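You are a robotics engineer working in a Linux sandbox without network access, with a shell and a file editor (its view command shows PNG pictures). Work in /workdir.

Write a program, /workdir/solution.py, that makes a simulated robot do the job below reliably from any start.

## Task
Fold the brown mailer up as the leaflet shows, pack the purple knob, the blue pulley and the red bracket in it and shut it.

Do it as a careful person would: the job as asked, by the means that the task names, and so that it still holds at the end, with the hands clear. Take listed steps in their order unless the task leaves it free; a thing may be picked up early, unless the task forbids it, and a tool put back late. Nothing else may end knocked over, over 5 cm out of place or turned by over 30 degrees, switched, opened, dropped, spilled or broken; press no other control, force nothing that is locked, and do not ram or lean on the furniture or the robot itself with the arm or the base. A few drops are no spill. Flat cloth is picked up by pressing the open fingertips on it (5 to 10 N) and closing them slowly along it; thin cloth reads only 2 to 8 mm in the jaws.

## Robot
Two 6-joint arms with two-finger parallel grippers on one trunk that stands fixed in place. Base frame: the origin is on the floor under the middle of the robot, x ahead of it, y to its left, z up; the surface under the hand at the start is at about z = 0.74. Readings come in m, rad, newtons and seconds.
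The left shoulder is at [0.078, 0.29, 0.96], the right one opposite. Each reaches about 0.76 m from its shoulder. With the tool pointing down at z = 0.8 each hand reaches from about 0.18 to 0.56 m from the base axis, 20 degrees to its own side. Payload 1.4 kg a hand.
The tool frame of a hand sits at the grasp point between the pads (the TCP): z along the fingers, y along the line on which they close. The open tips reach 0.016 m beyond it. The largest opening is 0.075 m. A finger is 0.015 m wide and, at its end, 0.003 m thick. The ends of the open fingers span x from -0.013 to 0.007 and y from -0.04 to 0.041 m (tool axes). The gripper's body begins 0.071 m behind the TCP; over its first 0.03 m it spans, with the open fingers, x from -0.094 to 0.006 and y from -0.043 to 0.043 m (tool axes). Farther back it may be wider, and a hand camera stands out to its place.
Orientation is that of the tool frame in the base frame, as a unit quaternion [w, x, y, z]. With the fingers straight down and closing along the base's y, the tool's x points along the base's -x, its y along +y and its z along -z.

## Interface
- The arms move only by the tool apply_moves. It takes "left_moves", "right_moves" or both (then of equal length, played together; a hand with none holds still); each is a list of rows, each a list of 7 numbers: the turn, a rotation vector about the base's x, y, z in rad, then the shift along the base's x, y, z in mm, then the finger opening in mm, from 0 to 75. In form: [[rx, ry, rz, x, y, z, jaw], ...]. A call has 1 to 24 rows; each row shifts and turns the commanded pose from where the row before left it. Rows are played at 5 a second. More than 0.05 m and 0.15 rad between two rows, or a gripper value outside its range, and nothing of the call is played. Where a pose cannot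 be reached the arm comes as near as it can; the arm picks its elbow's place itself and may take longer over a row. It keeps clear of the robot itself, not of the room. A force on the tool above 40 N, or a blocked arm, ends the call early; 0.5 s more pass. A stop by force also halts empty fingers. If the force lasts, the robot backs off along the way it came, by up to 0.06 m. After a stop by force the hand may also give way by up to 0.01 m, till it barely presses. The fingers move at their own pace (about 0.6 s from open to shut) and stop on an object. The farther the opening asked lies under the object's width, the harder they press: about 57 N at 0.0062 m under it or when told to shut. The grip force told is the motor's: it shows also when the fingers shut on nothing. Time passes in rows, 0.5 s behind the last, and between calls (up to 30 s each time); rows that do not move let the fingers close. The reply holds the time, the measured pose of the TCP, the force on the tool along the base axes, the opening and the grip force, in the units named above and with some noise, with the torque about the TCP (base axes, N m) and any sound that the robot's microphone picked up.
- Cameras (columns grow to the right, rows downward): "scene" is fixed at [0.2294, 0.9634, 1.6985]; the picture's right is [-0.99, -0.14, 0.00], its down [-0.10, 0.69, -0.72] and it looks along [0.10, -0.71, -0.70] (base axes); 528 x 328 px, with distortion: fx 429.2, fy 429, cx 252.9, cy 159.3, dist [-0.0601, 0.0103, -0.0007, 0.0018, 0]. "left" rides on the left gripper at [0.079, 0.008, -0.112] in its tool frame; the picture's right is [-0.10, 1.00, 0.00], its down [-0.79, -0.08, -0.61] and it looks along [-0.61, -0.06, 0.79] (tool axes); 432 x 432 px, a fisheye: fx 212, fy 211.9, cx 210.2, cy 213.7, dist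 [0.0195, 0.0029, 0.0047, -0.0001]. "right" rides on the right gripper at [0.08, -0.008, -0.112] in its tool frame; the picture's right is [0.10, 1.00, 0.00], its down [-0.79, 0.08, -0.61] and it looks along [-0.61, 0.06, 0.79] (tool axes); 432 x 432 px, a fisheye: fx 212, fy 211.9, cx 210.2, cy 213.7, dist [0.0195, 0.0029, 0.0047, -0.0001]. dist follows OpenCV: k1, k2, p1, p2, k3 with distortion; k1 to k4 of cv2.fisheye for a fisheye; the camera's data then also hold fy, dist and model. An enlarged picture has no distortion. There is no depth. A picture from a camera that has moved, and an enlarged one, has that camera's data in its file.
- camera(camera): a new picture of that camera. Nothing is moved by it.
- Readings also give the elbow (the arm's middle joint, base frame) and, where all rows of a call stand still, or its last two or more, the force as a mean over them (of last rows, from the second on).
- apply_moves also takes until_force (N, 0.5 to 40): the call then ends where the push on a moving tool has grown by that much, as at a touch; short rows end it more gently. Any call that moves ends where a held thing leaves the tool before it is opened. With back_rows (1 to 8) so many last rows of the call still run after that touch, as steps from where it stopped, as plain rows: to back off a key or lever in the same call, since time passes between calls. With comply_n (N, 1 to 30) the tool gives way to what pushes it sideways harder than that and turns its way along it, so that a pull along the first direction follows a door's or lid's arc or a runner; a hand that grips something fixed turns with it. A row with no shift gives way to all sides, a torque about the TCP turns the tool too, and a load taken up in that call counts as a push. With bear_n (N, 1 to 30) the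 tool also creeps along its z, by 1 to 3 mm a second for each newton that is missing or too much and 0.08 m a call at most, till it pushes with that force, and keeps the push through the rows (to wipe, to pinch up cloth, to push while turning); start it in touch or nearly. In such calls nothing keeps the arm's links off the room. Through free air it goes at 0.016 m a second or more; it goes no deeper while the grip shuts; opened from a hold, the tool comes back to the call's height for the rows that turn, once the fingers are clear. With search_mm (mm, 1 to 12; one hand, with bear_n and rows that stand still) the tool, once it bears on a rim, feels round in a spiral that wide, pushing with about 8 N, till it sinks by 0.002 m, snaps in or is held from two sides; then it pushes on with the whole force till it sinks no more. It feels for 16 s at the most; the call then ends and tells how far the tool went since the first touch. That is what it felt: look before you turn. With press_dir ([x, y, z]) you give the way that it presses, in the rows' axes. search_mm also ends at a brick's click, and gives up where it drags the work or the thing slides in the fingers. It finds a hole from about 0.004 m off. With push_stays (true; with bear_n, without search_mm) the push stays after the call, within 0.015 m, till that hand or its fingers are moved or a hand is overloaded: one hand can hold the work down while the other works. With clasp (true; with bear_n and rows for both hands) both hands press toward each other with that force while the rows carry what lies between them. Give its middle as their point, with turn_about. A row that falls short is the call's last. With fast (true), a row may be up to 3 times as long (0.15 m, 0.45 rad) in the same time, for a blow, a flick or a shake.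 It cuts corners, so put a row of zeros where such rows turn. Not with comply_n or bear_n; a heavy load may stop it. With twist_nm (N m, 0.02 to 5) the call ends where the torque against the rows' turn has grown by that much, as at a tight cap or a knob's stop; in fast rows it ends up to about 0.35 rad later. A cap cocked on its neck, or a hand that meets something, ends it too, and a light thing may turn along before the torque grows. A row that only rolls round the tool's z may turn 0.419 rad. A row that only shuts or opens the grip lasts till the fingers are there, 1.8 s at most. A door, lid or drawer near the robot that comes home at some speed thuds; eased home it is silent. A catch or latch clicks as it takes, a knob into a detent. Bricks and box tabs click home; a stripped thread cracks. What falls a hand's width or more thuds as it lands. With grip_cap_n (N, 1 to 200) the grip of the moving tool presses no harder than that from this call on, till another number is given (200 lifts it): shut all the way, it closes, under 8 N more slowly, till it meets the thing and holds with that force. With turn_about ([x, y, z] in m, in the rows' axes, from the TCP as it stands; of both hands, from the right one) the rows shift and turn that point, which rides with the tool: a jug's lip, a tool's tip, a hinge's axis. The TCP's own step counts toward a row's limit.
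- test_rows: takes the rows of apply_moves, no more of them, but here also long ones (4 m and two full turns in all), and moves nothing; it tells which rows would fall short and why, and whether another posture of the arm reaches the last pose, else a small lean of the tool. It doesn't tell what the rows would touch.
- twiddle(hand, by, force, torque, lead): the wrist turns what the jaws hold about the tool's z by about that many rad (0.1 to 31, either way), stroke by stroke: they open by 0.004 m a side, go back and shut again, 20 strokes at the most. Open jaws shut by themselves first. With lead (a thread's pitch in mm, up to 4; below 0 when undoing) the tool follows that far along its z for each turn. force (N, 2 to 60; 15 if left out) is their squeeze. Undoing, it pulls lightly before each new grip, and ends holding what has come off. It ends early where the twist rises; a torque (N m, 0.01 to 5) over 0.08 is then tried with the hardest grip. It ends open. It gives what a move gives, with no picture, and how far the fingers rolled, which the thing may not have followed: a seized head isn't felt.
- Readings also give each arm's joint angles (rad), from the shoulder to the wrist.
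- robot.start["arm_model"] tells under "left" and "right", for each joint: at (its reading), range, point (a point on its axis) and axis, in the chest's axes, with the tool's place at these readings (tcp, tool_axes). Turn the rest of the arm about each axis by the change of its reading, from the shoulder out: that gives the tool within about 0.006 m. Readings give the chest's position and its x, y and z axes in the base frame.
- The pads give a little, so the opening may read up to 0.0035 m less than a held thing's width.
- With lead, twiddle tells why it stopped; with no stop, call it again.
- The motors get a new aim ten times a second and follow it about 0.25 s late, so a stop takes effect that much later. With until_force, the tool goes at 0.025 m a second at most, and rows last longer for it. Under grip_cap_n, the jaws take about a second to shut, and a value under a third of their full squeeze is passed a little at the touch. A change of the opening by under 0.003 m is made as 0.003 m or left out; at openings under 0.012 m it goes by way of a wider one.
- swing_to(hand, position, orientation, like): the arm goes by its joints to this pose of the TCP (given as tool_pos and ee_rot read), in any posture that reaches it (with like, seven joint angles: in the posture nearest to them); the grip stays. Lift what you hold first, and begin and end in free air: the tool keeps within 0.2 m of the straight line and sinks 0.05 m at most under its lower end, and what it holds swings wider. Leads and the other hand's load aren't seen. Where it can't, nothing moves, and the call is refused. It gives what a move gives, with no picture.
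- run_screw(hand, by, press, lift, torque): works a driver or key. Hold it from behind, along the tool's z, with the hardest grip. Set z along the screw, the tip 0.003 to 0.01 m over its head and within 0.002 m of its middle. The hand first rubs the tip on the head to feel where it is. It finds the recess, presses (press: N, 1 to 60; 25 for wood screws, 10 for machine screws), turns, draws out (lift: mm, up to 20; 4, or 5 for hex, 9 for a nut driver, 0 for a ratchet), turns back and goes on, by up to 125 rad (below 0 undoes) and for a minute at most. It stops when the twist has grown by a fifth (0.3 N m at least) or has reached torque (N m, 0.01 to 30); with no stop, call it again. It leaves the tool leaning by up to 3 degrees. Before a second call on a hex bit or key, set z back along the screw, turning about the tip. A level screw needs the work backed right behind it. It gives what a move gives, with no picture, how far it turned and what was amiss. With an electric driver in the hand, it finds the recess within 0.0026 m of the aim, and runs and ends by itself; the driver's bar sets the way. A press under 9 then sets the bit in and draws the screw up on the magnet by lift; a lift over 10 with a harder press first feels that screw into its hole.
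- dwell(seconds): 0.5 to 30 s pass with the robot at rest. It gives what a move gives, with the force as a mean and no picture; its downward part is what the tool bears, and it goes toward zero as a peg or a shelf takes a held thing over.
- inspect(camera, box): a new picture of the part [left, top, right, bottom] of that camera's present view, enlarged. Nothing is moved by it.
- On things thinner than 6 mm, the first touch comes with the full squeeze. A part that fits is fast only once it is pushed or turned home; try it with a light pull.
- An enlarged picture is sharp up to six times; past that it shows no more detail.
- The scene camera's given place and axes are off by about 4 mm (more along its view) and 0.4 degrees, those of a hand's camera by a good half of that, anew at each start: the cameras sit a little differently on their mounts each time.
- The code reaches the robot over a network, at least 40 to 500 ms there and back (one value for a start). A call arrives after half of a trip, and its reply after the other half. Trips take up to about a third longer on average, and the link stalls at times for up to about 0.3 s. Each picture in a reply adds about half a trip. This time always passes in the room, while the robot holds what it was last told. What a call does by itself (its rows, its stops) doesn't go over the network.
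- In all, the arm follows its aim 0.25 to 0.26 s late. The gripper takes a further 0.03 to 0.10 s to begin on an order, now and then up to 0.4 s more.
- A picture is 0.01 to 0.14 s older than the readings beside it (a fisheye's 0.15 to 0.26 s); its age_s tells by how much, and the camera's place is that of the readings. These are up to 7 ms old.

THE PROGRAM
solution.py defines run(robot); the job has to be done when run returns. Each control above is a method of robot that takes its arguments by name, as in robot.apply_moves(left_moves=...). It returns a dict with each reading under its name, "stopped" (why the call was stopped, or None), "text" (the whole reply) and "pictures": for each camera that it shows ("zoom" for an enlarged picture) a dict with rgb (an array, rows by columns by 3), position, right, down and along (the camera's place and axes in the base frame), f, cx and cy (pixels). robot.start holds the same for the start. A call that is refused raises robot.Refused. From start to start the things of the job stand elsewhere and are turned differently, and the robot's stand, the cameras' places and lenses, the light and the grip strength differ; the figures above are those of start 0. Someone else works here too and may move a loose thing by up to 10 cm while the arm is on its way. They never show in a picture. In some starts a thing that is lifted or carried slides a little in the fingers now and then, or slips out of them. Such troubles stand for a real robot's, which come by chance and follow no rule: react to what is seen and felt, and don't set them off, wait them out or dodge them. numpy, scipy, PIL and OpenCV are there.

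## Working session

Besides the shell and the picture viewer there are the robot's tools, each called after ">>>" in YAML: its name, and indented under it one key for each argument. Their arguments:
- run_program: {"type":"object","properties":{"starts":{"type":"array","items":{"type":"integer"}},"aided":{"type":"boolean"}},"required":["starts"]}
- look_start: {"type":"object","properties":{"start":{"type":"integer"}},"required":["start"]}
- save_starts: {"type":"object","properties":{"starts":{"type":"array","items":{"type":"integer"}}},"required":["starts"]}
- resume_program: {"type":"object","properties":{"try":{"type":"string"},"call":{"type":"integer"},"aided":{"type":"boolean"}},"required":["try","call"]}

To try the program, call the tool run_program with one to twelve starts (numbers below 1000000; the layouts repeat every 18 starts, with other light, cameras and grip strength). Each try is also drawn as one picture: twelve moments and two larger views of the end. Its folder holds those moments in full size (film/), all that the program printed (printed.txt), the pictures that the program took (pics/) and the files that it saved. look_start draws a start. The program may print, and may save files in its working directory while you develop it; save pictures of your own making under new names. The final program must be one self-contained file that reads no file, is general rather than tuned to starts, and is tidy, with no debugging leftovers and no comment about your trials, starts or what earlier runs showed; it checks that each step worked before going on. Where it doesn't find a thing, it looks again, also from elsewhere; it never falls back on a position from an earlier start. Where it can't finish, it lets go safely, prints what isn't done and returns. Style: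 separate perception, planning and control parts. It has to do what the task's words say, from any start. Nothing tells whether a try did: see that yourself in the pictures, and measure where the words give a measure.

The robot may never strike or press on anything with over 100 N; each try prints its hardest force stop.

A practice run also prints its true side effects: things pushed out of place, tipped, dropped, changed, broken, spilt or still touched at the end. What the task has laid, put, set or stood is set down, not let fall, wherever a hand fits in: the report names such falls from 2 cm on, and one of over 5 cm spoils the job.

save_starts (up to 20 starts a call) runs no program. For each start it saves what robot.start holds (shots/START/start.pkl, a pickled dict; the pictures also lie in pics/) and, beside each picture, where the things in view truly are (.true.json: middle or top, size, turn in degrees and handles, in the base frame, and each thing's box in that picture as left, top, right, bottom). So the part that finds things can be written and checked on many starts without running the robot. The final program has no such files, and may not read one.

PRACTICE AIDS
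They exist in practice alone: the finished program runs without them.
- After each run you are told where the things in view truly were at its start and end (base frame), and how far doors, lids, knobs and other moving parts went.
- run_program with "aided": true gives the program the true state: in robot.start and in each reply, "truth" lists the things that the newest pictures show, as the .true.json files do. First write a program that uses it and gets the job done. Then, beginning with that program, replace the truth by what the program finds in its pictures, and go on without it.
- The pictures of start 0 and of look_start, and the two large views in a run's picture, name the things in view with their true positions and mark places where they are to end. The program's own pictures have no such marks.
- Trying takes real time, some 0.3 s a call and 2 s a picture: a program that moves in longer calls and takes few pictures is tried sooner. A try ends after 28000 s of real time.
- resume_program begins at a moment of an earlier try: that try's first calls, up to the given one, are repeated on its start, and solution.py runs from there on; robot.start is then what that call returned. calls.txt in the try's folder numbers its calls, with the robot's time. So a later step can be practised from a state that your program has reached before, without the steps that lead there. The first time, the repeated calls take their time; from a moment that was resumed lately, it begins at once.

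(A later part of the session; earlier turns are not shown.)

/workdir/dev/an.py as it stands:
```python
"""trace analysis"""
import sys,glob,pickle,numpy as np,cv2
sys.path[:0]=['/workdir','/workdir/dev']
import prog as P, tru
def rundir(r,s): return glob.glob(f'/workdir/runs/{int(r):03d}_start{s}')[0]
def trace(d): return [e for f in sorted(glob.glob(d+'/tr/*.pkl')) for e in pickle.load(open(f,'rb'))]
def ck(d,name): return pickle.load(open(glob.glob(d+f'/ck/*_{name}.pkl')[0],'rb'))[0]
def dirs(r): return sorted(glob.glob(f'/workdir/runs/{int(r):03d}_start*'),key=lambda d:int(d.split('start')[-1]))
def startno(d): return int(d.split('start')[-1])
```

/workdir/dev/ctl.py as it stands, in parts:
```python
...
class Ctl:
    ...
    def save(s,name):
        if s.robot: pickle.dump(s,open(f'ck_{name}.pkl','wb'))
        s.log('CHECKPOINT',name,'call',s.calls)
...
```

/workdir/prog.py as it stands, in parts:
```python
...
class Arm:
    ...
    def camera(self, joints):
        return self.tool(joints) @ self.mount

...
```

```bash
cd /workdir && cat > solution.py <<'E'
import sys; sys.path[:0]=['/workdir','/workdir/dev']
def run(robot):
    import har; har.go(robot, until='front_wall')
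E
cat src/1_geometry.py | sed -n 1,133p; sed -n 1,130p src/2_models.py
```

```text
"""Folds a flat mailer into a box, packs three parts in it and shuts it.

Lengths are in mm, angles in degrees and forces in N unless a name says otherwise.
The box frame has its origin under the middle of the floor; u points to the lid,
v to the left and z up. Work on one side is written for the left hand and is
mirrored for the right one.
"""
import itertools
import re
from collections import namedtuple
from contextlib import suppress
from dataclasses import dataclass, field, replace

import cv2
import numpy as np
from scipy.optimize import least_squares, minimize


class Setback(Exception):
    """A step did not do what it should have done."""


# ======================================================================================
# Geometry
# ======================================================================================

TABLE = 740.0
MIRROR = np.diag([1.0, -1.0, 1.0, 1.0])


def sind(angle):
    return np.sin(np.radians(angle))


def cosd(angle):
    return np.cos(np.radians(angle))


def unit(vectors):
    vectors = np.asarray(vectors, float)
    return vectors / np.maximum(np.linalg.norm(vectors, axis=-1, keepdims=True), 1e-12)


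def rotation(vector):
    """The matrix of a rotation vector in rad."""
    return cv2.Rodrigues(np.asarray(vector, float))[0]


def rotation_vector(matrix):
    return cv2.Rodrigues(np.ascontiguousarray(matrix[:3, :3]))[0].ravel()


def rot_x(angle):
    return rotation([np.radians(angle), 0, 0])


def rot_y(angle):
    return rotation([0, np.radians(angle), 0])


def rot_z(angle):
    return rotation([0, 0, np.radians(angle)])


def nearest_rotation(matrix):
    left, _, right = np.linalg.svd(matrix)
    return left @ right


def make_pose(turn=None, place=(0, 0, 0)):
    pose = np.eye(4)
    if turn is not None:
        pose[:3, :3] = turn
    pose[:3, 3] = place
    return pose


def shift(x=0, y=0, z=0):
    return make_pose(None, (x, y, z))


def small_motion(numbers):
    """The pose of three shifts followed by a rotation vector in degrees."""
    return make_pose(rotation(np.radians(numbers[3:6])), numbers[:3])


def inverse(pose):
    return make_pose(pose[:3, :3].T, -pose[:3, :3].T @ pose[:3, 3])


def transform(pose, points):
    return np.asarray(points, float) @ pose[:3, :3].T + pose[:3, 3]


def turn_about(point, axis, angle):
    turn = rotation(np.asarray(axis, float) * np.radians(angle))
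    return make_pose(turn, point - turn @ np.asarray(point, float))


def turn_between(start, end):
    """The rotation vector, in base axes, that leads from one pose to another."""
    return rotation_vector(end[:3, :3] @ start[:3, :3].T)


def blend(start, end, share):
    turn = rotation(share * turn_between(start, end)) @ start[:3, :3]
    return make_pose(turn, start[:3, 3] + share * (end[:3, 3] - start[:3, 3]))


def heading(pose):
    return np.degrees(np.arctan2(-pose[0, 1], pose[1, 1]))


def on_table(x, y, yaw=0):
    return make_pose(rot_z(yaw), (x, y, TABLE))


def laid_flat(pose):
    return on_table(pose[0, 3], pose[1, 3], heading(pose))


def near(pose, other, distance, angle):
    return np.linalg.norm((pose - other)[:3, 3]) < distance and np.degrees(np.linalg.norm(turn_between(pose, other))) < angle


def in_polygon(points, polygon):
    sides = np.roll(polygon, -1, 0) - polygon
    to = points[:, None, :2] - polygon
    spans = (to[..., 1] < 0) != (to[..., 1] < sides[:, 1])
    before = to[..., 0] < sides[:, 0] * to[..., 1] / np.where(sides[:, 1] == 0, 1e-9, sides[:, 1])
    return (spans & before).sum(1) % 2 == 1


# ======================================================================================
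# Models: the mailer, the parts, the hand and the arm
# ======================================================================================

CARD = 2.8
BACK_U, LID_U, TUCK_U = 61.5, 119.0, 238.6
WALL_V, WING_V, INNER_V = 95.0, 87.0, 163.0
WALL_HEIGHT = 61.0

Panel = namedtuple("Panel", "parent hinge axis outline")


def make_panels():
    """The blank's panels as they lie flat. Those on the right end in '_r'."""
    notch = [(-120 + 10.5 * sind(a), 10.5 * cosd(a)) for a in range(0, 181, 30)]
    corner = [(269 + 22 * sind(a), -60.7 - 22 * cosd(a)) for a in np.linspace(0, 90, 5)]
    tuck = [(TUCK_U, -82.7)] + corner
    ear = [(64.8, 95), (117.3, 95), (115.3, 127.8), (101.7, 152.5), (68.7, 152.5), (64.8, 148.5)]
    inner = [(58.7, 163), (56, 219), (44, 219), (42, 222.3), (22.7, 222.3), (21, 219)]
    wing = [(122, 87.3), (231.7, 87.3), (215, 136), (172.7, 136), (157.7, 128.5), (144.3, 120),
            (134.3, 112), (127.7, 103.5), (123.7, 95)]
    middle = {
        "floor": (None, (0, 0), (0, 0), [(-61.5, -98.2), (61.5, -98.2), (61.5, 98.2), (-61.5, 98.2)]),
        "front": ("floor", (-BACK_U, 0), (0, 1),
                  [(-61.5, -95.3), (-61.5, 95.3), (-120, 95.3)] + notch + [(-120, -95.3)]),
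        "back": ("floor", (BACK_U, 0), (0, -1), [(61.5, -95.3), (119.2, -95.3), (119.2, 95.3), (61.5, 95.3)]),
        "lid": ("back", (LID_U, 0), (0, -1), [(119.2, -87.3), (238.6, -87.3), (238.6, 87.3), (119.2, 87.3)]),
        "tuck": ("lid", (TUCK_U, 0), (0, -1), tuck + [(u, -v) for u, v in tuck[::-1]]),
    }
    left = {
        "back_ear": ("back", WALL_V, ear),
        "front_ear": ("front", WALL_V, [(-u - 0.3, v) for u, v in ear[::-1]]),
        "outer": ("floor", 98.3, [(-61.5, 98.2), (61.5, 98.2), (63, 103.5), (63, 156.4), (-63, 156.4), (-63, 103.5)]),
        "top": ("outer", 156.4, [(-58.7, 156.4), (58.7, 156.4), (58.7, 163), (-58.7, 163)]),
        "inner": ("top", INNER_V, inner + [(-u, v) for u, v in inner[::-1]]),
        "wing": ("lid", WING_V, wing),
    }
    table = dict(middle)
    for name, (parent, v, outline) in left.items():
        table[name] = (parent, (0, v), (1, 0), outline)
        table[name + "_r"] = (parent if parent in middle else parent + "_r", (0, -v), (-1, 0),
                              [(u, -w) for u, w in outline[::-1]])
    return {name: Panel(parent, np.array([*hinge, CARD / 2]), np.array([*axis, 0.0]), np.array(outline, float))
            for name, (parent, hinge, axis, outline) in table.items()}


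PANELS = make_panels()


def panel_pose(name, folds):
    """Where a panel's flat coordinates lie in the box frame when the creases have these angles."""
    panel = PANELS[name]
    if panel.parent is None:
        return np.eye(4)
    return panel_pose(panel.parent, folds) @ turn_about(panel.hinge, panel.axis, folds.get(name, 0))


def lineage(name):
    """The creases that move a panel."""
    return [] if PANELS[name].parent is None else [name] + lineage(PANELS[name].parent)


@dataclass
class Box:
    """The mailer's pose in the base frame and the angles of its creases."""
    pose: np.ndarray
    folds: dict = field(default_factory=dict)

    def __getitem__(self, crease):
        return self.folds.get(crease, 0.0)

    def panel(self, name):
        return self.pose @ panel_pose(name, self.folds)

    def folded(self, **angles):
        return Box(self.pose, {**self.folds, **angles})

    def placed(self, pose):
        return Box(pose, self.folds)


def prism(outline, low, high):
    return np.array([(x, y, z) for x, y in outline for z in (low, high)], float)


def disc(radius, low, high):
    return prism([(radius * cosd(a), radius * sind(a)) for a in range(0, 360, 20)], low, high)


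# hues: the part's range on a circle of 180; hull: its corners as it lies on the table;
# grips: the tool's turns about the part at which the pads meet parallel faces, each with the distance
# ahead of the part's middle (None: any turn, at the middle); slot: its place in the box.
Part = namedtuple("Part", "name hues hull grips slot")
PART_HEIGHT, PART_RADIUS = 20.0, 30.0
PARTS = (
    Part("purple knob", (119, 148), np.vstack([disc(22, 0, 10), disc(9, 10, 20)]), None, (4, -3)),
    Part("blue pulley", (99, 118), disc(21, 0, 20), None, (-19, -44)),
    Part("red bracket", (168, 186), prism([(-22, -22), (22, -22), (22, -14), (-14, 22), (-22, 22)], 0, 20),
         ((0, -18), (90, -18), (180, 18), (270, 18)), (-20, 44)),
)

TIP = 16.0
TOOL_DOWN = np.diag([-1.0, 1.0, -1.0])


def make_finger():
    """Points on the faces of one finger in tool axes; y = 0 is its pad."""
    stations = [-41, -30, -20, -10, 0, 8, 16]
    depths = np.arange(16, -41, -2.0)
    backs = np.interp(depths, stations, [-70, -52, -42, -32, -23, -15, -7])
    thicknesses = np.interp(depths, stations, [22, 18, 13, 9, 5.5, 4, 2.5])
    return np.array([(x, y, z) for z, back, thickness in zip(depths, backs, thicknesses)
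                     for x in np.linspace(back, 5, 6) for y in (0, thickness)])


FINGER = make_finger()


def finger_points(jaw, finger=0):
    """Points of the finger on the tool's +y side (1), its -y side (-1) or of both (0)."""
    points = FINGER + [0, jaw / 2, 0]
    return np.concatenate([points * [1, side, 1] for side in ((finger,) if finger else (1, -1))])


def hand_points(jaw):
    """Points on the fingers, the gripper's body, the wrist and the camera in tool axes."""
    half = max(46, 36 + jaw / 2)
    body = prism(itertools.product((-96, -60, -26, 8), (-half, 0, half)), -96, -61)
    wrist = np.vstack([disc(32, low, low + 35)[::3] for low in (-145, -200)]) + [-44, 0, 0]
    camera = prism(itertools.product((66, 98), (-24, 24)), -138, -100)
```

>>> run_program:
  starts: [498475,795244]
  aided: true

```text
start 498475: the program ran to its end; ended at 207 s after 156 calls; force stops 0; side effects: mailer front is still touched; picture: runs/094_start498475/film.png
truly, at the start (base frame, m): brown mailer middle [0.35, -0.034, 0.741], turned -103.0 degrees; purple knob middle [0.526, 0.186, 0.75], turned -100.0 degrees; brown mailer inside top [0.354, -0.035, 0.743], turned -103.0 degrees; blue pulley middle [0.433, -0.296, 0.75], turned -69.0 degrees; red bracket middle [0.284, -0.303, 0.75], turned 160.0 degrees; brown mailer left front ear middle [0.291, 0.106, 0.741], turned to -0.0 degrees (shut 90.0, open 0.0); spool pinion middle [0.426, -0.396, 0.774], turned -90.0 degrees; brown mailer left outer wall middle [0.379, 0.09, 0.741], turned to 0.0 degrees (shut 90.0, open 0.0); crank middle [0.356, -0.41, 0.766], turned 90.0 degrees; brown mailer left wall top middle [0.387, 0.122, 0.741], turned to 0.0 degrees (shut 90.0, open 0.0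); brown mailer left inner wall middle [0.394, 0.153, 0.741], turned to 0.0 degrees (shut 90.0, open 0.0); brown mailer right inner wall middle [0.306, -0.22, 0.741], turned to 0.0 degrees (shut 90.0, open 0.0); brown mailer front wall middle [0.262, -0.013, 0.741], turned to 0.0 degrees (shut 90.0, open 0.0); brown mailer right wall top middle [0.314, -0.189, 0.741], turned to 0.0 degrees (shut 90.0, open 0.0); brown mailer right back ear middle [0.409, -0.173, 0.741], turned to 0.0 degrees (shut 90.0, open 0.0); crank gear middle [0.426, -0.466, 0.783], turned -90.0 degrees
truly, at the end (base frame, m): brown mailer middle [0.407, 0.001, 0.742], turned -91.0 degrees; purple knob middle [0.583, 0.18, 0.75], turned -100.0 degrees; brown mailer inside top [0.411, 0.001, 0.743], turned -91.0 degrees; blue pulley middle [0.505, -0.383, 0.75], turned -169.0 degrees; red bracket middle [0.285, -0.343, 0.75], turned 172.0 degrees; brown mailer left front ear middle [0.346, 0.125, 0.769], turned to -0.4 degrees (shut 90.0, open 0.0); brown mailer front wall middle [0.344, 0.002, 0.77], turned to 87.1 degrees (shut 90.0, open 0.0); brown mailer right lid wing middle [0.479, -0.109, 0.86], turned to -3.8 degrees (shut 90.0, open 0.0); brown mailer left outer wall middle [0.409, 0.129, 0.742], turned to 0.9 degrees (shut 90.0, open 0.0); brown mailer left wall top middle [0.41, 0.161, 0.742], turned to 0.3 degrees (shut 90.0, open 0.0); brown mailer right back ear middle [0.479, -0.121, 0.768], turned to -22.7 degrees (shut 90.0, open 0.0); brown mailer left inner wall middle [0.411, 0.193, 0.743], turned to 0.1 degrees (shut 90.0, open 0.0); brown mailer back wall middle [0.471, 0.0, 0.771], turned to 84.4 degrees (shut 90.0, open 0.0); brown mailer left back ear middle [0.484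, 0.12, 0.768], turned to -22.7 degrees (shut 90.0, open 0.0); brown mailer left lid wing middle [0.482, 0.108, 0.86], turned to 0.1 degrees (shut 90.0, open 0.0); brown mailer right inner wall middle [0.403, -0.191, 0.742], turned to -0.0 degrees (shut 90.0, open 0.0)
truly, parts that move: brown mailer left front ear turns from 90 (shut) to 0 (open) degrees: -0 at the start, -0.4 to 0.3 on the way, -0.4 at the end; brown mailer left outer wall turns from 90 (shut) to 0 (open) degrees: 0 at the start, 0 to 0.9 on the way, 0.9 at the end; brown mailer left wall top turns from 90 (shut) to 0 (open) degrees: 0 at the start, 0 to 0.3 on the way, 0.3 at the end; brown mailer left inner wall turns from 90 (shut) to 0 (open) degrees: 0 at the start, 0 to 0.1 on the way, 0.1 at the end; brown mailer right inner wall turns from 90 (shut) to 0 (open) degrees: 0 at the start, 0 to 0 on the way, -0 at the end; brown mailer front wall turns from 90 (shut) to 0 (open) degrees: 0 at the start, 0 to 87.1 on the way, 87.1 at the end; brown mailer right wall top turns from 90 (shut) to 0 (open) degrees: 0 at the start, 0 to 0 on the way, 0 at the end; brown mailer right back ear turns from 90 (shut) to 0 (open) degrees: 0 at the start, -46.3 to 0 on the way, -22.7 at the end
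t 207.4 calls 156 cpu 7

start 795244: the program ran to its end; ended at 179 s after 139 calls; force stops 0; side effects: mailer front is still touched; picture: runs/094_start795244/film.png
truly, at the start (base frame, m): brown mailer middle [0.32, -0.01, 0.741], turned -71.0 degrees; purple knob middle [0.521, 0.238, 0.75], turned -118.0 degrees; brown mailer inside top [0.324, -0.009, 0.743], turned -71.0 degrees; blue pulley middle [0.534, -0.234, 0.75], turned 15.0 degrees; red bracket middle [0.287, -0.295, 0.75], turned 56.0 degrees; brown mailer left outer wall middle [0.278, 0.11, 0.741], turned to 0.0 degrees (shut 90.0, open 0.0); brown mailer left wall top middle [0.267, 0.141, 0.741], turned to 0.0 degrees (shut 90.0, open 0.0); brown mailer left front ear middle [0.195, 0.076, 0.741], turned to -0.0 degrees (shut 90.0, open 0.0); brown mailer left inner wall middle [0.257, 0.171, 0.741], turned to 0.0 degrees (shut 90.0, open 0.0); brown mailer left back ear middle [0.364, 0.135, 0.741], turned to 0.0 degrees (shut 90.0, open 0.0); brown mailer front wall middle [0.235, -0.04, 0.741], turned to 0.0 degrees (shut 90.0, open 0.0); brown mailer right front ear middle [0.276, -0.155, 0.741], turned to -0.0 degrees (shut 90.0, open 0.0); brown mailer back wall middle [0.406, 0.02, 0.741], turned to -0.0 degrees (shut 90.0, open 0.0); brown mailer right outer wall middle [0.362, -0.13, 0.741], turned to 0.0 degrees (shut 90.0, open 0.0); brown mailer right wall top middle [0.373, -0.161, 0.741], turned to 0.0 degrees (shut 90.0, open 0.0); brown mailer right inner wall middle [0.383, -0.191, 0.741], turned to 0.0 degrees (shut 90.0, open 0.0)
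truly, at the end (base frame, m): brown mailer middle [0.394, 0.03, 0.742], turned -91.0 degrees; purple knob middle [0.57, 0.228, 0.75], turned -117.0 degrees; brown mailer inside top [0.398, 0.03, 0.743], turned -91.0 degrees; red bracket middle [0.287, -0.295, 0.75], turned 56.0 degrees; brown mailer left front ear middle [0.334, 0.154, 0.769], turned to -0.5 degrees (shut 90.0, open 0.0); brown mailer front wall middle [0.331, 0.032, 0.77], turned to 86.7 degrees (shut 90.0, open 0.0); brown mailer right lid wing middle [0.464, -0.08, 0.86], turned to -5.1 degrees (shut 90.0, open 0.0); brown mailer left outer wall middle [0.397, 0.158, 0.742], turned to 0.8 degrees (shut 90.0, open 0.0); brown mailer left wall top middle [0.398, 0.19, 0.742], turned to 0.4 degrees (shut 90.0, open 0.0); brown mailer right back ear middle [0.462, -0.093, 0.769], turned to -15.3 degrees (shut 90.0, open 0.0); brown mailer left inner wall middle [0.399, 0.222, 0.743], turned to 0.2 degrees (shut 90.0, open 0.0); brown mailer left back ear middle [0.468, 0.15, 0.769], turned to -15.3 degrees (shut 90.0, open 0.0); brown mailer back wall middle [0.458, 0.029, 0.771], turned to 85.8 degrees (shut 90.0, open 0.0); brown mailer left lid wing middle [0.467, 0.137, 0.86], turned to 0.1 degrees (shut 90.0, open 0.0); brown mailer lid middle [0.465, 0.029, 0.859], turned to -0.2 degrees (shut 90.0, open 0.0); brown mailer right inner wall middle [0.39, -0.161, 0.742], turned to 0.0 degrees (shut 90.0, open 0.0)
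truly, parts that move: brown mailer left outer wall turns from 90 (shut) to 0 (open) degrees: 0 at the start, 0 to 0.9 on the way, 0.8 at the end; brown mailer left wall top turns from 90 (shut) to 0 (open) degrees: 0 at the start, 0 to 0.4 on the way, 0.4 at the end; brown mailer left front ear turns from 90 (shut) to 0 (open) degrees: -0 at the start, -0.5 to -0 on the way, -0.5 at the end; brown mailer left inner wall turns from 90 (shut) to 0 (open) degrees: 0 at the start, 0 to 0.2 on the way, 0.2 at the end; brown mailer left back ear turns from 90 (shut) to 0 (open) degrees: 0 at the start, -32.4 to 0 on the way, -15.3 at the end; brown mailer front wall turns from 90 (shut) to 0 (open) degrees: 0 at the start, 0 to 87.2 on the way, 86.7 at the end; brown mailer right front ear turns from 90 (shut) to 0 (open) degrees: -0 at the start, -0 to 1 on the way, 1 at the end; brown mailer back wall turns from 90 (shut) to 0 (open) degrees: -0 at the start, -0 to 149.1 on the way, 85.8 at the end
t 178.9 calls 139 cpu 7
```

```bash
cd /workdir && cp dev/validated_091.py solution.py && python3 dev/pt.py 94 498475 85 135; echo; python3 dev/pt.py 94 795244 90 200
```

```text
85 93s set_down:2174 T(350,-34,-13) d[7,0,0,0,0,0] |R e0,-1,-2 r0 w52.4
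   # 86 STEP making room True
86 93s making room T(350,-34,-13) d[7,0,0,0,0,0]
88 98s pry_wing:1672 T(350,-34,-13) d[7,0,0,0,0,0] |L e0,-1,1 r0 w0.0 |R e-2,0,-1 r0 w46.5
90 98s LOOK pry_wing:1674 T(350,-34,-13) d[8,0,0,0,0,0] fit 215 0.97
92 101s pry_wing:1683 T(350,-34,-13) d[8,0,0,0,0,0] |L e-6,2,-4 r1 w0.0 |R e-4,-1,-2 r1 w46.5
94 106s pry_wing:1688 T(350,-34,-13) d[8,0,0,0,0,1] wR28/17 |L e-6,3,-3 r1 w0.0 |R e-3,-1,-4 r0 w46.5
98 113s pry_wing:1691 T(351,-34,-13) d[8,0,0,0,0,1] wR35 |R e-2,1,0 r0 w2.1
102 120s bring_to_place:1706 T(351,-34,-13) d[9,0,0,0,0,1] |L e-5,3,0 r1 w0.0 |R e-2,1,0 r0 w2.1
104 124s bring_to_place:1711 T(351,-35,-13) d[9,-1,2,0,-1,1] B85 L6 wR14/10 |R e6,-2,1 r1 w2.1
107 136s bring_to_place:1713 T(351,-35,-13) d[9,-1,0,0,0,1] B50 wR22 |R e1,-3,-5 r2 w2.1
109 138s bring_to_place:1715 T(352,-31,-14) d[9,3,0,0,0,-1] L3 |L e1,0,2 r1 w0.0 |R e0,-2,-4 r1 w2.1
111 141s bring_to_place:1719 T(403,3,-1) d[8,3,2,0,-1,-1] |L e0,0,1 r0 w0.0 |R e-2,0,-2 r1 w2.1
112 141s LOOK bring_to_place:1721 T(403,3,-1) d[6,-3,2,0,0,0] fit 144 0.98
114 146s crease_back:1734 T(403,3,-0) d[6,-2,0,0,0,1] B54 L0 |L e-3,4,-2 r1 w0.0 |R e-2,1,-4 r1 w2.1
116 148s crease_back:1735 T(403,3,-0) d[6,-2,0,0,0,0] B90/94 L4 wR5 |R e2,0,-1 r1 w2.1
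118 152s crease_back:1736 T(403,3,-1) d[6,-2,0,0,0,0] |L e1,0,3 r1 w0.0 |R e1,-1,-2 r1 w2.1
120 154s crease_back:1740 T(401,8,-0) d[4,2,0,0,0,1] B135 L-2/1 wR0 |L e-1,1,1 r0 w0.0 |R e-4,3,1 r1 w2.1
122 157s crease_back:1748 T(401,8,-1) d[4,2,0,0,0,0] |L e-1,0,0 r0 w0.0 |R e-4,3,0 r1 w2.1
124 159s crease_back:1750 T(400,8,-0) d[3,2,0,0,0,1] B138/135 be-6/0 beR-6/0 |L e1,0,-2 r0 w0.0 |R e-2,1,1 r1 w2.1
126 161s crease_back:1750 T(400,8,0) d[3,2,0,0,0,1] be-10/0 beR-10/0 |L e2,1,-3 r1 w0.0 |R e-1,1,2 r1 w2.1
128 163s crease_back:1750 T(400,8,0) d[3,2,0,0,0,1] B144 be-18/0 beR-18/0 |L e2,2,-2 r1 w0.0 |R e0,1,3 r1 w2.1
130 166s crease_back:1750 T(400,8,0) d[3,2,0,0,0,1] B147 wR-3/0 be-25/0 beR-25/0 |L e0,3,-3 r1 w0.0 |R e1,1,6 r2 w2.1
132 167s crease_back:1753 T(400,8,0) d[3,2,0,0,0,1] wR-20/0 be-30/0 beR-30/0 |R e0,1,3 r2 w2.1
135 179s crease_back:1755 T(400,9,0) d[3,3,0,0,0,1] B144/136 L-7/-3 wR-0 be-26 beR-26 |L e-1,3,0 r0 w0.0 |R e-5,2,-2 r1 w2.1

91 110s bring_to_place:1719 T(396,42,-4) d[1,22,4,1,-1,-4] B53/50 wR17 |L e0,2,2 r1 w0.0 |R e-1,-1,-4 r1 w2.1
92 110s LOOK bring_to_place:1721 T(396,42,-4) d[-9,8,0,0,0,0] fit 133 0.97
94 113s bring_to_place:1719 T(392,31,-2) d[-3,11,3,0,-2,-2] |L e0,1,2 r0 w0.0 |R e1,-2,-2 r1 w2.1
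95 113s LOOK bring_to_place:1721 T(392,31,-2) d[-8,10,1,0,0,0] fit 133 0.96
97 117s crease_back:1734 T(392,31,-2) d[-8,9,2,0,-1,0] B56 |L e-5,3,-2 r1 w0.0 |R e0,-2,-3 r1 w2.1
99 120s crease_back:1735 T(392,30,-2) d[-8,9,0,0,0,0] B92 wR4 |R e2,1,-4 r1 w2.1
101 123s crease_back:1736 T(391,30,-2) d[-9,9,0,0,0,0] L3/-1 |L e-1,1,2 r0 w0.0 |R e1,-1,-5 r0 w2.1
103 125s crease_back:1740 T(386,30,-2) d[-15,9,0,0,0,0] B134 L-2 wR0 |L e-1,1,0 r0 w0.0 |R e-2,-1,-2 r1 w2.1
105 128s crease_back:1748 T(385,30,-2) d[-15,9,0,0,0,0] |L e-3,0,-2 r0 w0.0 |R e-3,-1,-2 r1 w2.1
107 130s crease_back:1750 T(383,30,-1) d[-18,9,0,0,0,1] B138 be-4/0 beR-4/0 |L e-1,1,-5 r0 w0.0 |R e-3,-2,-1 r0 w2.1
109 132s crease_back:1750 T(382,31,-1) d[-19,10,0,0,0,1] B140 be-8/0 beR-8/0 |L e-1,2,-5 r1 w0.0 |R e-1,-2,1 r0 w2.1
111 135s crease_back:1750 T(381,31,-1) d[-19,10,0,0,0,1] B143 be-14/0 beR-14/0 |L e-2,3,-5 r1 w0.0 |R e-1,-2,2 r1 w2.1
113 137s crease_back:1750 T(381,31,-1) d[-19,10,0,0,0,1] B146 wR-4/0 be-21/0 beR-21/0 |L e-3,4,-5 r1 w0.0 |R e2,-2,6 r3 w2.1
115 138s crease_back:1753 T(382,32,-0) d[-19,11,0,0,0,2] wR-21/0 be-25/0 beR-25/0 |R e2,-1,4 r1 w2.1
118 151s crease_back:1755 T(382,32,-0) d[-19,11,0,0,0,2] B142/136 L-5 wR1 be-19/-24 beR-19/-24 |L e1,1,-1 r0 w0.0 |R e-4,-1,-3 r1 w2.1
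120 153s crease_back:1758 T(388,29,-2) d[-12,8,1,0,0,0] B90 L-0 beR-15/-24 |L e-2,-1,-2 r1 w0.0 |R e-1,-3,-3 r1 w2.1
122 156s crease_back:1760 T(388,29,-2) d[-12,8,1,0,0,0] |L e0,1,-2 r1 w0.0 |R e-1,-3,-3 r1 w2.1
123 156s LOOK crease_back:1760 T(388,29,-2) d[-8,10,1,0,0,0] B89/96 L-0/-10 wR3/-3 beR-15/-22 fit 118 0.91
   # 123 STEP folding the back wall True
123 156s folding the back wall T(388,29,-2) d[-8,10,1,0,0,0]
125 159s fold_front:1770 T(416,16,-40) d[27,20,-6,-7,2,-23] B73/70 wR-16/-3 |L e1,0,-2 r1 w45.9 |R e1,-2,-4 r1 w2.1
126 159s LOOK fold_front:1774 T(416,16,-40) d[9,1,-13,-4,-2,-9] L-1/-8 wR-16/-3 beR-15/-22 fit 69 0.64
128 163s fork_front:1804 T(416,16,-40) d[9,1,-13,-4,-2,-9] |L e-1,-1,-4 r1 w45.9 |R e2,-2,-4 r1 w2.1
129 163s LOOK fork_front:1806 T(416,16,-40) d[-9,1,-4,0,-1,-1] L-1/-7 wR-16/-4 beR-15/-21 fit 67 0.68
131 166s fork_front:1809 T(416,16,-40) d[-9,1,-4,0,-1,-1] |L e1,0,0 r0 w45.9 |R e2,-2,-4 r1 w2.1
133 168s fork_front:1810 T(426,14,-42) d[-5,3,-2,0,4,-3] F8/14 B92/84 |L e1,0,6 r1 w2.7 |R e3,-2,-4 r1 w2.1
135 174s fold_front:1784 T(394,30,-2) d[-1,10,0,0,0,-2] F87 B86 wR1/-4 be-15/-20 |L e7,-3,7 r3 w2.7 |R e2,-1,0 r2 w2.1
137 177s fold_front:1786 T(394,30,-2) d[-1,10,0,0,0,-2] wR-12/0 |L e6,-2,6 r2 w3.0 |R e4,-2,-1 r2 w2.7
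139 179s fold_front:1788 T(394,30,-1) d[-1,10,0,0,0,-1] wR-5/0 |L e7,-2,7 r2 w2.7 |R e2,-3,2 r2 w30.6
   # 139 STEP folding the front wall True
139 179s folding the front wall T(394,30,-1) d[-1,10,0,0,0,-1]
```

```bash
cd /workdir && cat > solution.py <<'E'
import pickle
def run(robot):
    s=robot.start
    print(s['text'][:1500])
    out={'start':{k:v for k,v in s.items()}}
    for c in ('scene','left','right'):
        r=robot.camera(camera=c); out[c]=r
    for t in out['scene'].get('truth',[])+out['right'].get('truth',[]):
        if any(k in t['name'] for k in ('wing','pulley','bracket','spool','crank','holder','plate')) or t['name']=='brown mailer': print({k:t[k] for k in t if k not in('box',)})
    pickle.dump(out,open('state.pkl','wb'))
E
grep -v test_rows runs/093_start795244/calls.txt | sed -n 65,105p | tr '\n' ';'
```

```text
112 137.2 s apply_moves;113 145.9 s dwell;115 149.5 s apply_moves;117 152.2 s apply_moves;119 154.4 s apply_moves;120 154.5 s camera;122 158.3 s apply_moves;123 158.4 s camera;125 161.9 s apply_moves;126 162.1 s camera;128 164.7 s apply_moves;130 167.1 s apply_moves;132 168.8 s apply_moves;135 170.3 s apply_moves;137 173.9 s apply_moves;140 175.3 s apply_moves;142 179.3 s apply_moves;144 182.5 s apply_moves;145 182.6 s camera;146 182.8 s camera;148 190.2 s apply_moves;150 193.3 s apply_moves;151 193.5 s camera;153 196.7 s apply_moves;154 196.8 s camera;156 199.3 s apply_moves;158 201.8 s apply_moves;160 206.8 s apply_moves;162 209.8 s apply_moves;164 212.5 s apply_moves;166 214.8 s apply_moves;167 214.9 s camera;169 216.9 s apply_moves;171 221.2 s apply_moves;173 225.2 s apply_moves;174 227.8 s dwell;176 229.6 s apply_moves;178 233.7 s apply_moves;180 238.7 s apply_moves;181 246.3 s dwell;183 248.3 s apply_moves;
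```

>>> resume_program:
  try: "093_start498475"
  call: 98
  aided: true

```text
start 498475: the program ran to its end; ended at 113 s after 3 calls; force stops 1, the hardest at 40 N; side effects: mailer lid is still touched; picture: runs/095_start498475/film.png
truly, at the start (base frame, m): brown mailer middle [0.35, -0.034, 0.741], turned -103.0 degrees; purple knob middle [0.526, 0.186, 0.75], turned -100.0 degrees; brown mailer inside top [0.354, -0.035, 0.743], turned -103.0 degrees; blue pulley middle [0.433, -0.296, 0.75], turned -69.0 degrees; red bracket middle [0.284, -0.303, 0.75], turned 160.0 degrees; brown mailer left front ear middle [0.291, 0.106, 0.741], turned to -0.0 degrees (shut 90.0, open 0.0); spool pinion middle [0.426, -0.396, 0.774], turned -90.0 degrees; brown mailer left outer wall middle [0.379, 0.09, 0.741], turned to 0.0 degrees (shut 90.0, open 0.0); crank middle [0.356, -0.41, 0.766], turned 90.0 degrees; brown mailer left wall top middle [0.387, 0.122, 0.741], turned to 0.0 degrees (shut 90.0, open 0.0); brown mailer left inner wall middle [0.394, 0.153, 0.741], turned to 0.0 degrees (shut 90.0, open 0.0); brown mailer right inner wall middle [0.306, -0.22, 0.741], turned to 0.0 degrees (shut 90.0, open 0.0); brown mailer front wall middle [0.262, -0.013, 0.741], turned to 0.0 degrees (shut 90.0, open 0.0); brown mailer right wall top middle [0.314, -0.189, 0.741], turned to 0.0 degrees (shut 90.0, open 0.0); brown mailer right back ear middle [0.409, -0.173, 0.741], turned to 0.0 degrees (shut 90.0, open 0.0); crank gear middle [0.426, -0.466, 0.783], turned -90.0 degrees
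truly, at the end (base frame, m): brown mailer middle [0.352, -0.031, 0.742], turned -103.0 degrees; purple knob middle [0.582, 0.18, 0.75], turned -99.0 degrees; brown mailer inside top [0.356, -0.032, 0.743], turned -103.0 degrees; blue pulley middle [0.501, -0.383, 0.75], turned -147.0 degrees; brown mailer lid middle [0.527, -0.071, 0.741], turned to 0.0 degrees (shut 90.0, open 0.0); brown mailer right lid wing middle [0.505, -0.174, 0.753], turned to 31.5 degrees (shut 90.0, open 0.0); brown mailer back wall middle [0.441, -0.051, 0.742], turned to -0.0 degrees (shut 90.0, open 0.0); brown mailer right back ear middle [0.412, -0.17, 0.742], turned to 0.0 degrees (shut 90.0, open 0.0); brown mailer left lid wing middle [0.553, 0.034, 0.742], turned to 0.1 degrees (shut 90.0, open 0.0); brown mailer tuck flap middle [0.61, -0.09, 0.742], turned to 0.0 degrees (shut 90.0, open 0.0); brown mailer left back ear middle [0.467, 0.068, 0.742], turned to 0.0 degrees (shut 90.0, open 0.0); brown mailer right outer wall middle [0.324, -0.155, 0.742], turned to 0.0 degrees (shut 90.0, open 0.0); brown mailer right wall top middle [0.317, -0.187, 0.742], turned to -0.0 degrees (shut 90.0, open 0.0); brown mailer right inner wall middle [0.31, -0.218, 0.742], turned to -0.0 degrees (shut 90.0, open 0.0); brown mailer left outer wall middle [0.381, 0.093, 0.742], turned to 0.0 degrees (shut 90.0, open 0.0); spool pinion middle [0.426, -0.396, 0.774], turned -90.0 degrees
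truly, parts that move: brown mailer left front ear turns from 90 (shut) to 0 (open) degrees: -0 at the start, -0 to -0 on the way, -0 at the end; brown mailer left outer wall turns from 90 (shut) to 0 (open) degrees: 0 at the start, 0 to 0 on the way, 0 at the end; brown mailer left wall top turns from 90 (shut) to 0 (open) degrees: 0 at the start, 0 to 0 on the way, 0 at the end; brown mailer left inner wall turns from 90 (shut) to 0 (open) degrees: 0 at the start, 0 to 0 on the way, 0 at the end; brown mailer right inner wall turns from 90 (shut) to 0 (open) degrees: 0 at the start, 0 to 0 on the way, -0 at the end; brown mailer front wall turns from 90 (shut) to 0 (open) degrees: 0 at the start, 0 to 0 on the way, 0 at the end; brown mailer right wall top turns from 90 (shut) to 0 (open) degrees: 0 at the start, 0 to 0 on the way, -0 at the end; brown mailer right back ear turns from 90 (shut) to 0 (open) degrees: 0 at the start, 0 to 0 on the way, 0 at the end
rce: 0.0
left_joint angles: [0.572, 1.096, 0.0, 1.087, 0.461, 1.421, 0.646]
left_elbow: [0.2743, 0.162, 1.081]
right_tool_pos: [0.4921, -0.2011, 0.774]
right_ee_rot: [0.185, 0.115, 0.871, 0.44]
right_wrist_force: [-1.0, 0.1, 1.8]
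right_mean force: [-0.65, -0.31, 1.33]
right_moment: [-0.02, -0.04, -0.02]
right_grip_width: 0.0614
right_grip_force: 0.1
right_joint angles: [-0.093, 0.822, 0.0, 1.929, -0.187, 0.709, 0.443]
right_elbow: [0.2722, -0.32, 1.14]
left joints allow a turn about the tool's z of: [2.793, -1.396]
right joints allow a turn about the tool's z of: [1.571, -2.618]
chest position: [-0.0002, -0.0001, 0.9602]
chest axes: [[1.0, 0.0, 0.0001], [0.0, 1.0, 0.0], [-0.0001, 0.0, 1.0]]
stops so far: 1, the hardest at 40 N
{'name': 'brown mailer', 'centre': [0.352, -0.031, 0.742], 'size': [0.196, 0.123, 0.003], 'yaw': -103.0, 'tilt': 0, 'foot_top_z': [0.74, 0.743]}
{'name': 'blue pulley', 'centre': [0.501, -0.383, 0.75], 'size': [0.042, 0.042, 0.02], 'yaw': -147.0, 'tilt': 0, 'foot_top_z': [0.74, 0.759]}
{'name': 'red bracket', 'centre': [0.284, -0.344, 0.75], 'size': [0.044, 0.044, 0.02], 'yaw': 173.0, 'tilt': 0, 'foot_top_z': [0.74, 0.76]}
{'name': 'brown mailer right lid wing', 'centre': [0.505, -0.174, 0.753], 'handles': [[0.514, -0.193, 0.763]], 'moves': 'turns', 'axis': [-0.97, 0.22, 0.0], 'pivot': [0.506, -0.155, 0.741], 'now': 31.5, 'shut_open': [90.0, 0.0]}
{'name': 'brown mailer left lid wing', 'centre': [0.553, 0.034, 0.742], 'handles': [[0.57, 0.051, 0.742]], 'moves': 'turns', 'axis': [0.97, -0.22, 0.0], 'pivot': [0.545, 0.014, 0.741], 'now': 0.1, 'shut_open': [90.0, 0.0]}
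{'name': 'brown mailer', 'centre': [0.352, -0.031, 0.742], 'size': [0.196, 0.123, 0.003], 'yaw': -103.0, 'tilt': 0, 'foot_top_z': [0.74, 0.743]}
{'name': 'blue pulley', 'centre': [0.501, -0.383, 0.75], 'size': [0.042, 0.042, 0.02], 'yaw': -147.0, 'tilt': 0, 'foot_top_z': [0.74, 0.759]}
{'name': 'brown mailer right lid wing', 'centre': [0.505, -0.174, 0.753], 'handles': [[0.514, -0.193, 0.763]], 'moves': 'turns', 'axis': [-0.97, 0.22, 0.0], 'pivot': [0.506, -0.155, 0.741], 'now': 31.5, 'shut_open': [90.0, 0.0]}
{'name': 'brown mailer left lid wing', 'centre': [0.553, 0.034, 0.742], 'handles': [[0.57, 0.051, 0.742]], 'moves': 'turns', 'axis': [0.97, -0.22, 0.0], 'pivot': [0.545, 0.014, 0.741], 'now': 0.1, 'shut_open': [90.0, 0.0]}
{'name': 'spool pinion', 'centre': [0.426, -0.396, 0.774], 'size': [0.027, 0.027, 0.061], 'yaw': -90.0, 'tilt': 0, 'foot_top_z': [0.744, 0.805]}
```

```bash
cd /workdir && cp dev/validated_091.py solution.py && head -30 runs/095_start498475/printed.txt | cut -c1-600; ls runs/095_start498475/pics; python3 - <<'E'
from PIL import Image
import glob
fs=sorted(glob.glob('/workdir/runs/095_start498475/pics/*.png'))[-3:]
ims=[Image.open(f).convert('RGB') for f in fs]
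ims=[i.resize((i.width*3//2,i.height*3//2),Image.LANCZOS) for i in ims]
W=sum(i.width for i in ims);H=max(i.height for i in ims)
o=Image.new('RGB',(W,H));x=0
for i in ims:o.paste(i,(x,0));x+=i.width
o.save('/workdir/view/a.png');print(fs)
E
```

```text
t: 112.2
left_tool_pos: [0.5121, -0.0528, 0.7662]
left_ee_rot: [0.16, -0.016, 0.966, -0.201]
left_wrist_force: [3.1, -2.9, 1.7]
left_mean force: [2.34, -1.91, 1.13]
left_moment: [-0.04, 0.08, -0.07]
left_grip_width: 0.0297
left_grip_force: 0.0
left_joint angles: [0.572, 1.096, 0.0, 1.087, 0.461, 1.421, 0.646]
left_elbow: [0.2743, 0.162, 1.081]
right_tool_pos: [0.4921, -0.2011, 0.774]
right_ee_rot: [0.185, 0.115, 0.871, 0.44]
right_wrist_force: [-1.0, 0.1, 1.8]
right_mean force: [-0.65, -0.31, 1.33]
right_moment: [-0.02, -0.04, -0.02]
right_grip_width: 0.0614
right_grip_force: 0.1
right_joint angles: [-0.093, 0.822, 0.0, 1.929, -0.187, 0.709, 0.443]
right_elbow: [0.2722, -0.32, 1.14]
left joints allow a turn about the tool's z of: [2.793, -1.396]
right joints allow a turn about the tool's z of: [1.571, -2.618]
chest position: [-0.0002, -0.0001, 0.9602]
chest axes: [[1.0, 0.0, 0.0001], [0.0, 1.0, 0.0], [-0.0001, 0.0, 1.0]]
stops so far: 1, the hardest at 40 N
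{'name': 'brown mailer', 'centre': [0.352, -0.031, 0.742], 'size': [0.196, 0.123, 0.003], 'yaw': -103.0, 'tilt': 0, 'foot_top_z': [0.74, 0.743]}
{'name': 'blue pulley', 'centre': [0.501, -0.383, 0.75], 'size': [0.042, 0.042, 0.02], 'yaw': -147.0, 'tilt': 0, 'foot_top_z': [0.74, 0.759]}
{'name': 'red bracket', 'centre': [0.284, -0.344, 0.75], 'size': [0.044, 0.044, 0.02], 'yaw': 173.0, 'tilt': 0, 'foot_top_z': [0.74, 0.76]}
{'name': 'brown mailer right lid wing', 'centre': [0.505, -0.174, 0.753], 'handles': [[0.514, -0.193, 0.763]], 'moves': 'turns', 'axis': [-0.97, 0.22, 0.0], 'pivot': [0.506, -0.155, 0.741], 'now': 31.5, 'shut_open': [90.0, 0.0]}
{'name': 'brown mailer left lid wing', 'centre': [0.553, 0.034, 0.742], 'handles': [[0.57, 0.051, 0.742]], 'moves': 'turns', 'axis': [0.97, -0.22, 0.0], 'pivot': [0.545, 0.014, 0.741], 'now': 0.1, 'shut_open': [90.0, 0.0]}
{'name': 'brown mailer', 'centre': [0.352, -0.031, 0.742], 'size': [0.196, 0.123, 0.003], 'yaw': -103.0, 'tilt': 0, 'foot_top_z': [0.74, 0.743]}
118_scene.json
118_scene.png
119_left.json
119_left.png
120_right.json
120_right.png
['/workdir/runs/095_start498475/pics/118_scene.png', '/workdir/runs/095_start498475/pics/119_left.png', '/workdir/runs/095_start498475/pics/120_right.png']
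```

View /workdir/view/a.png

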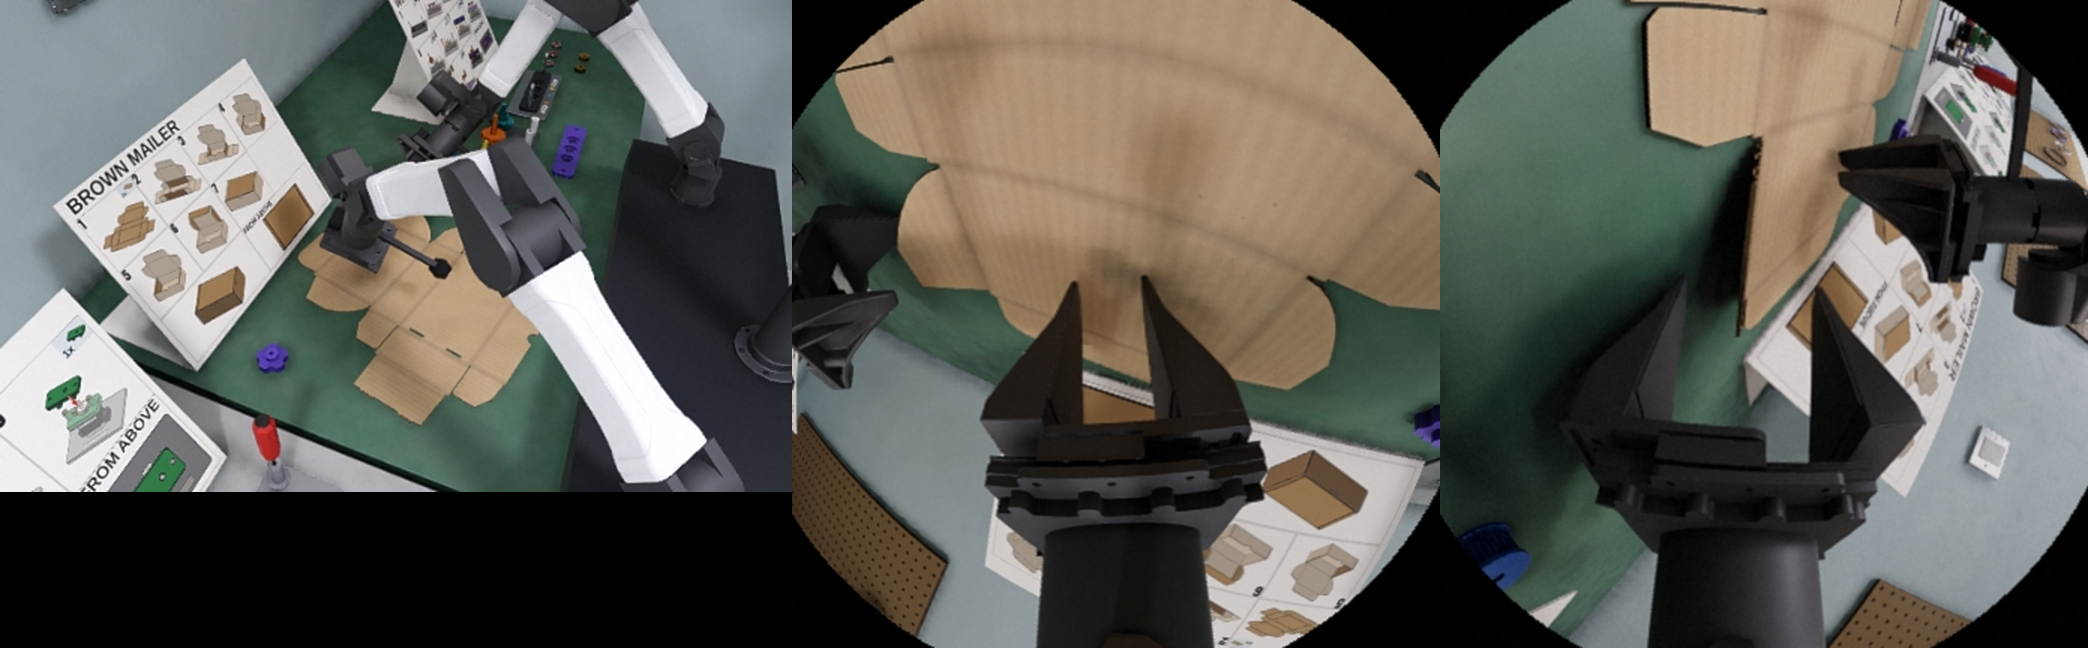

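```bash
cd /workdir && cp runs/095_start498475/solution.py solution.py
```

```text
(no output)
```

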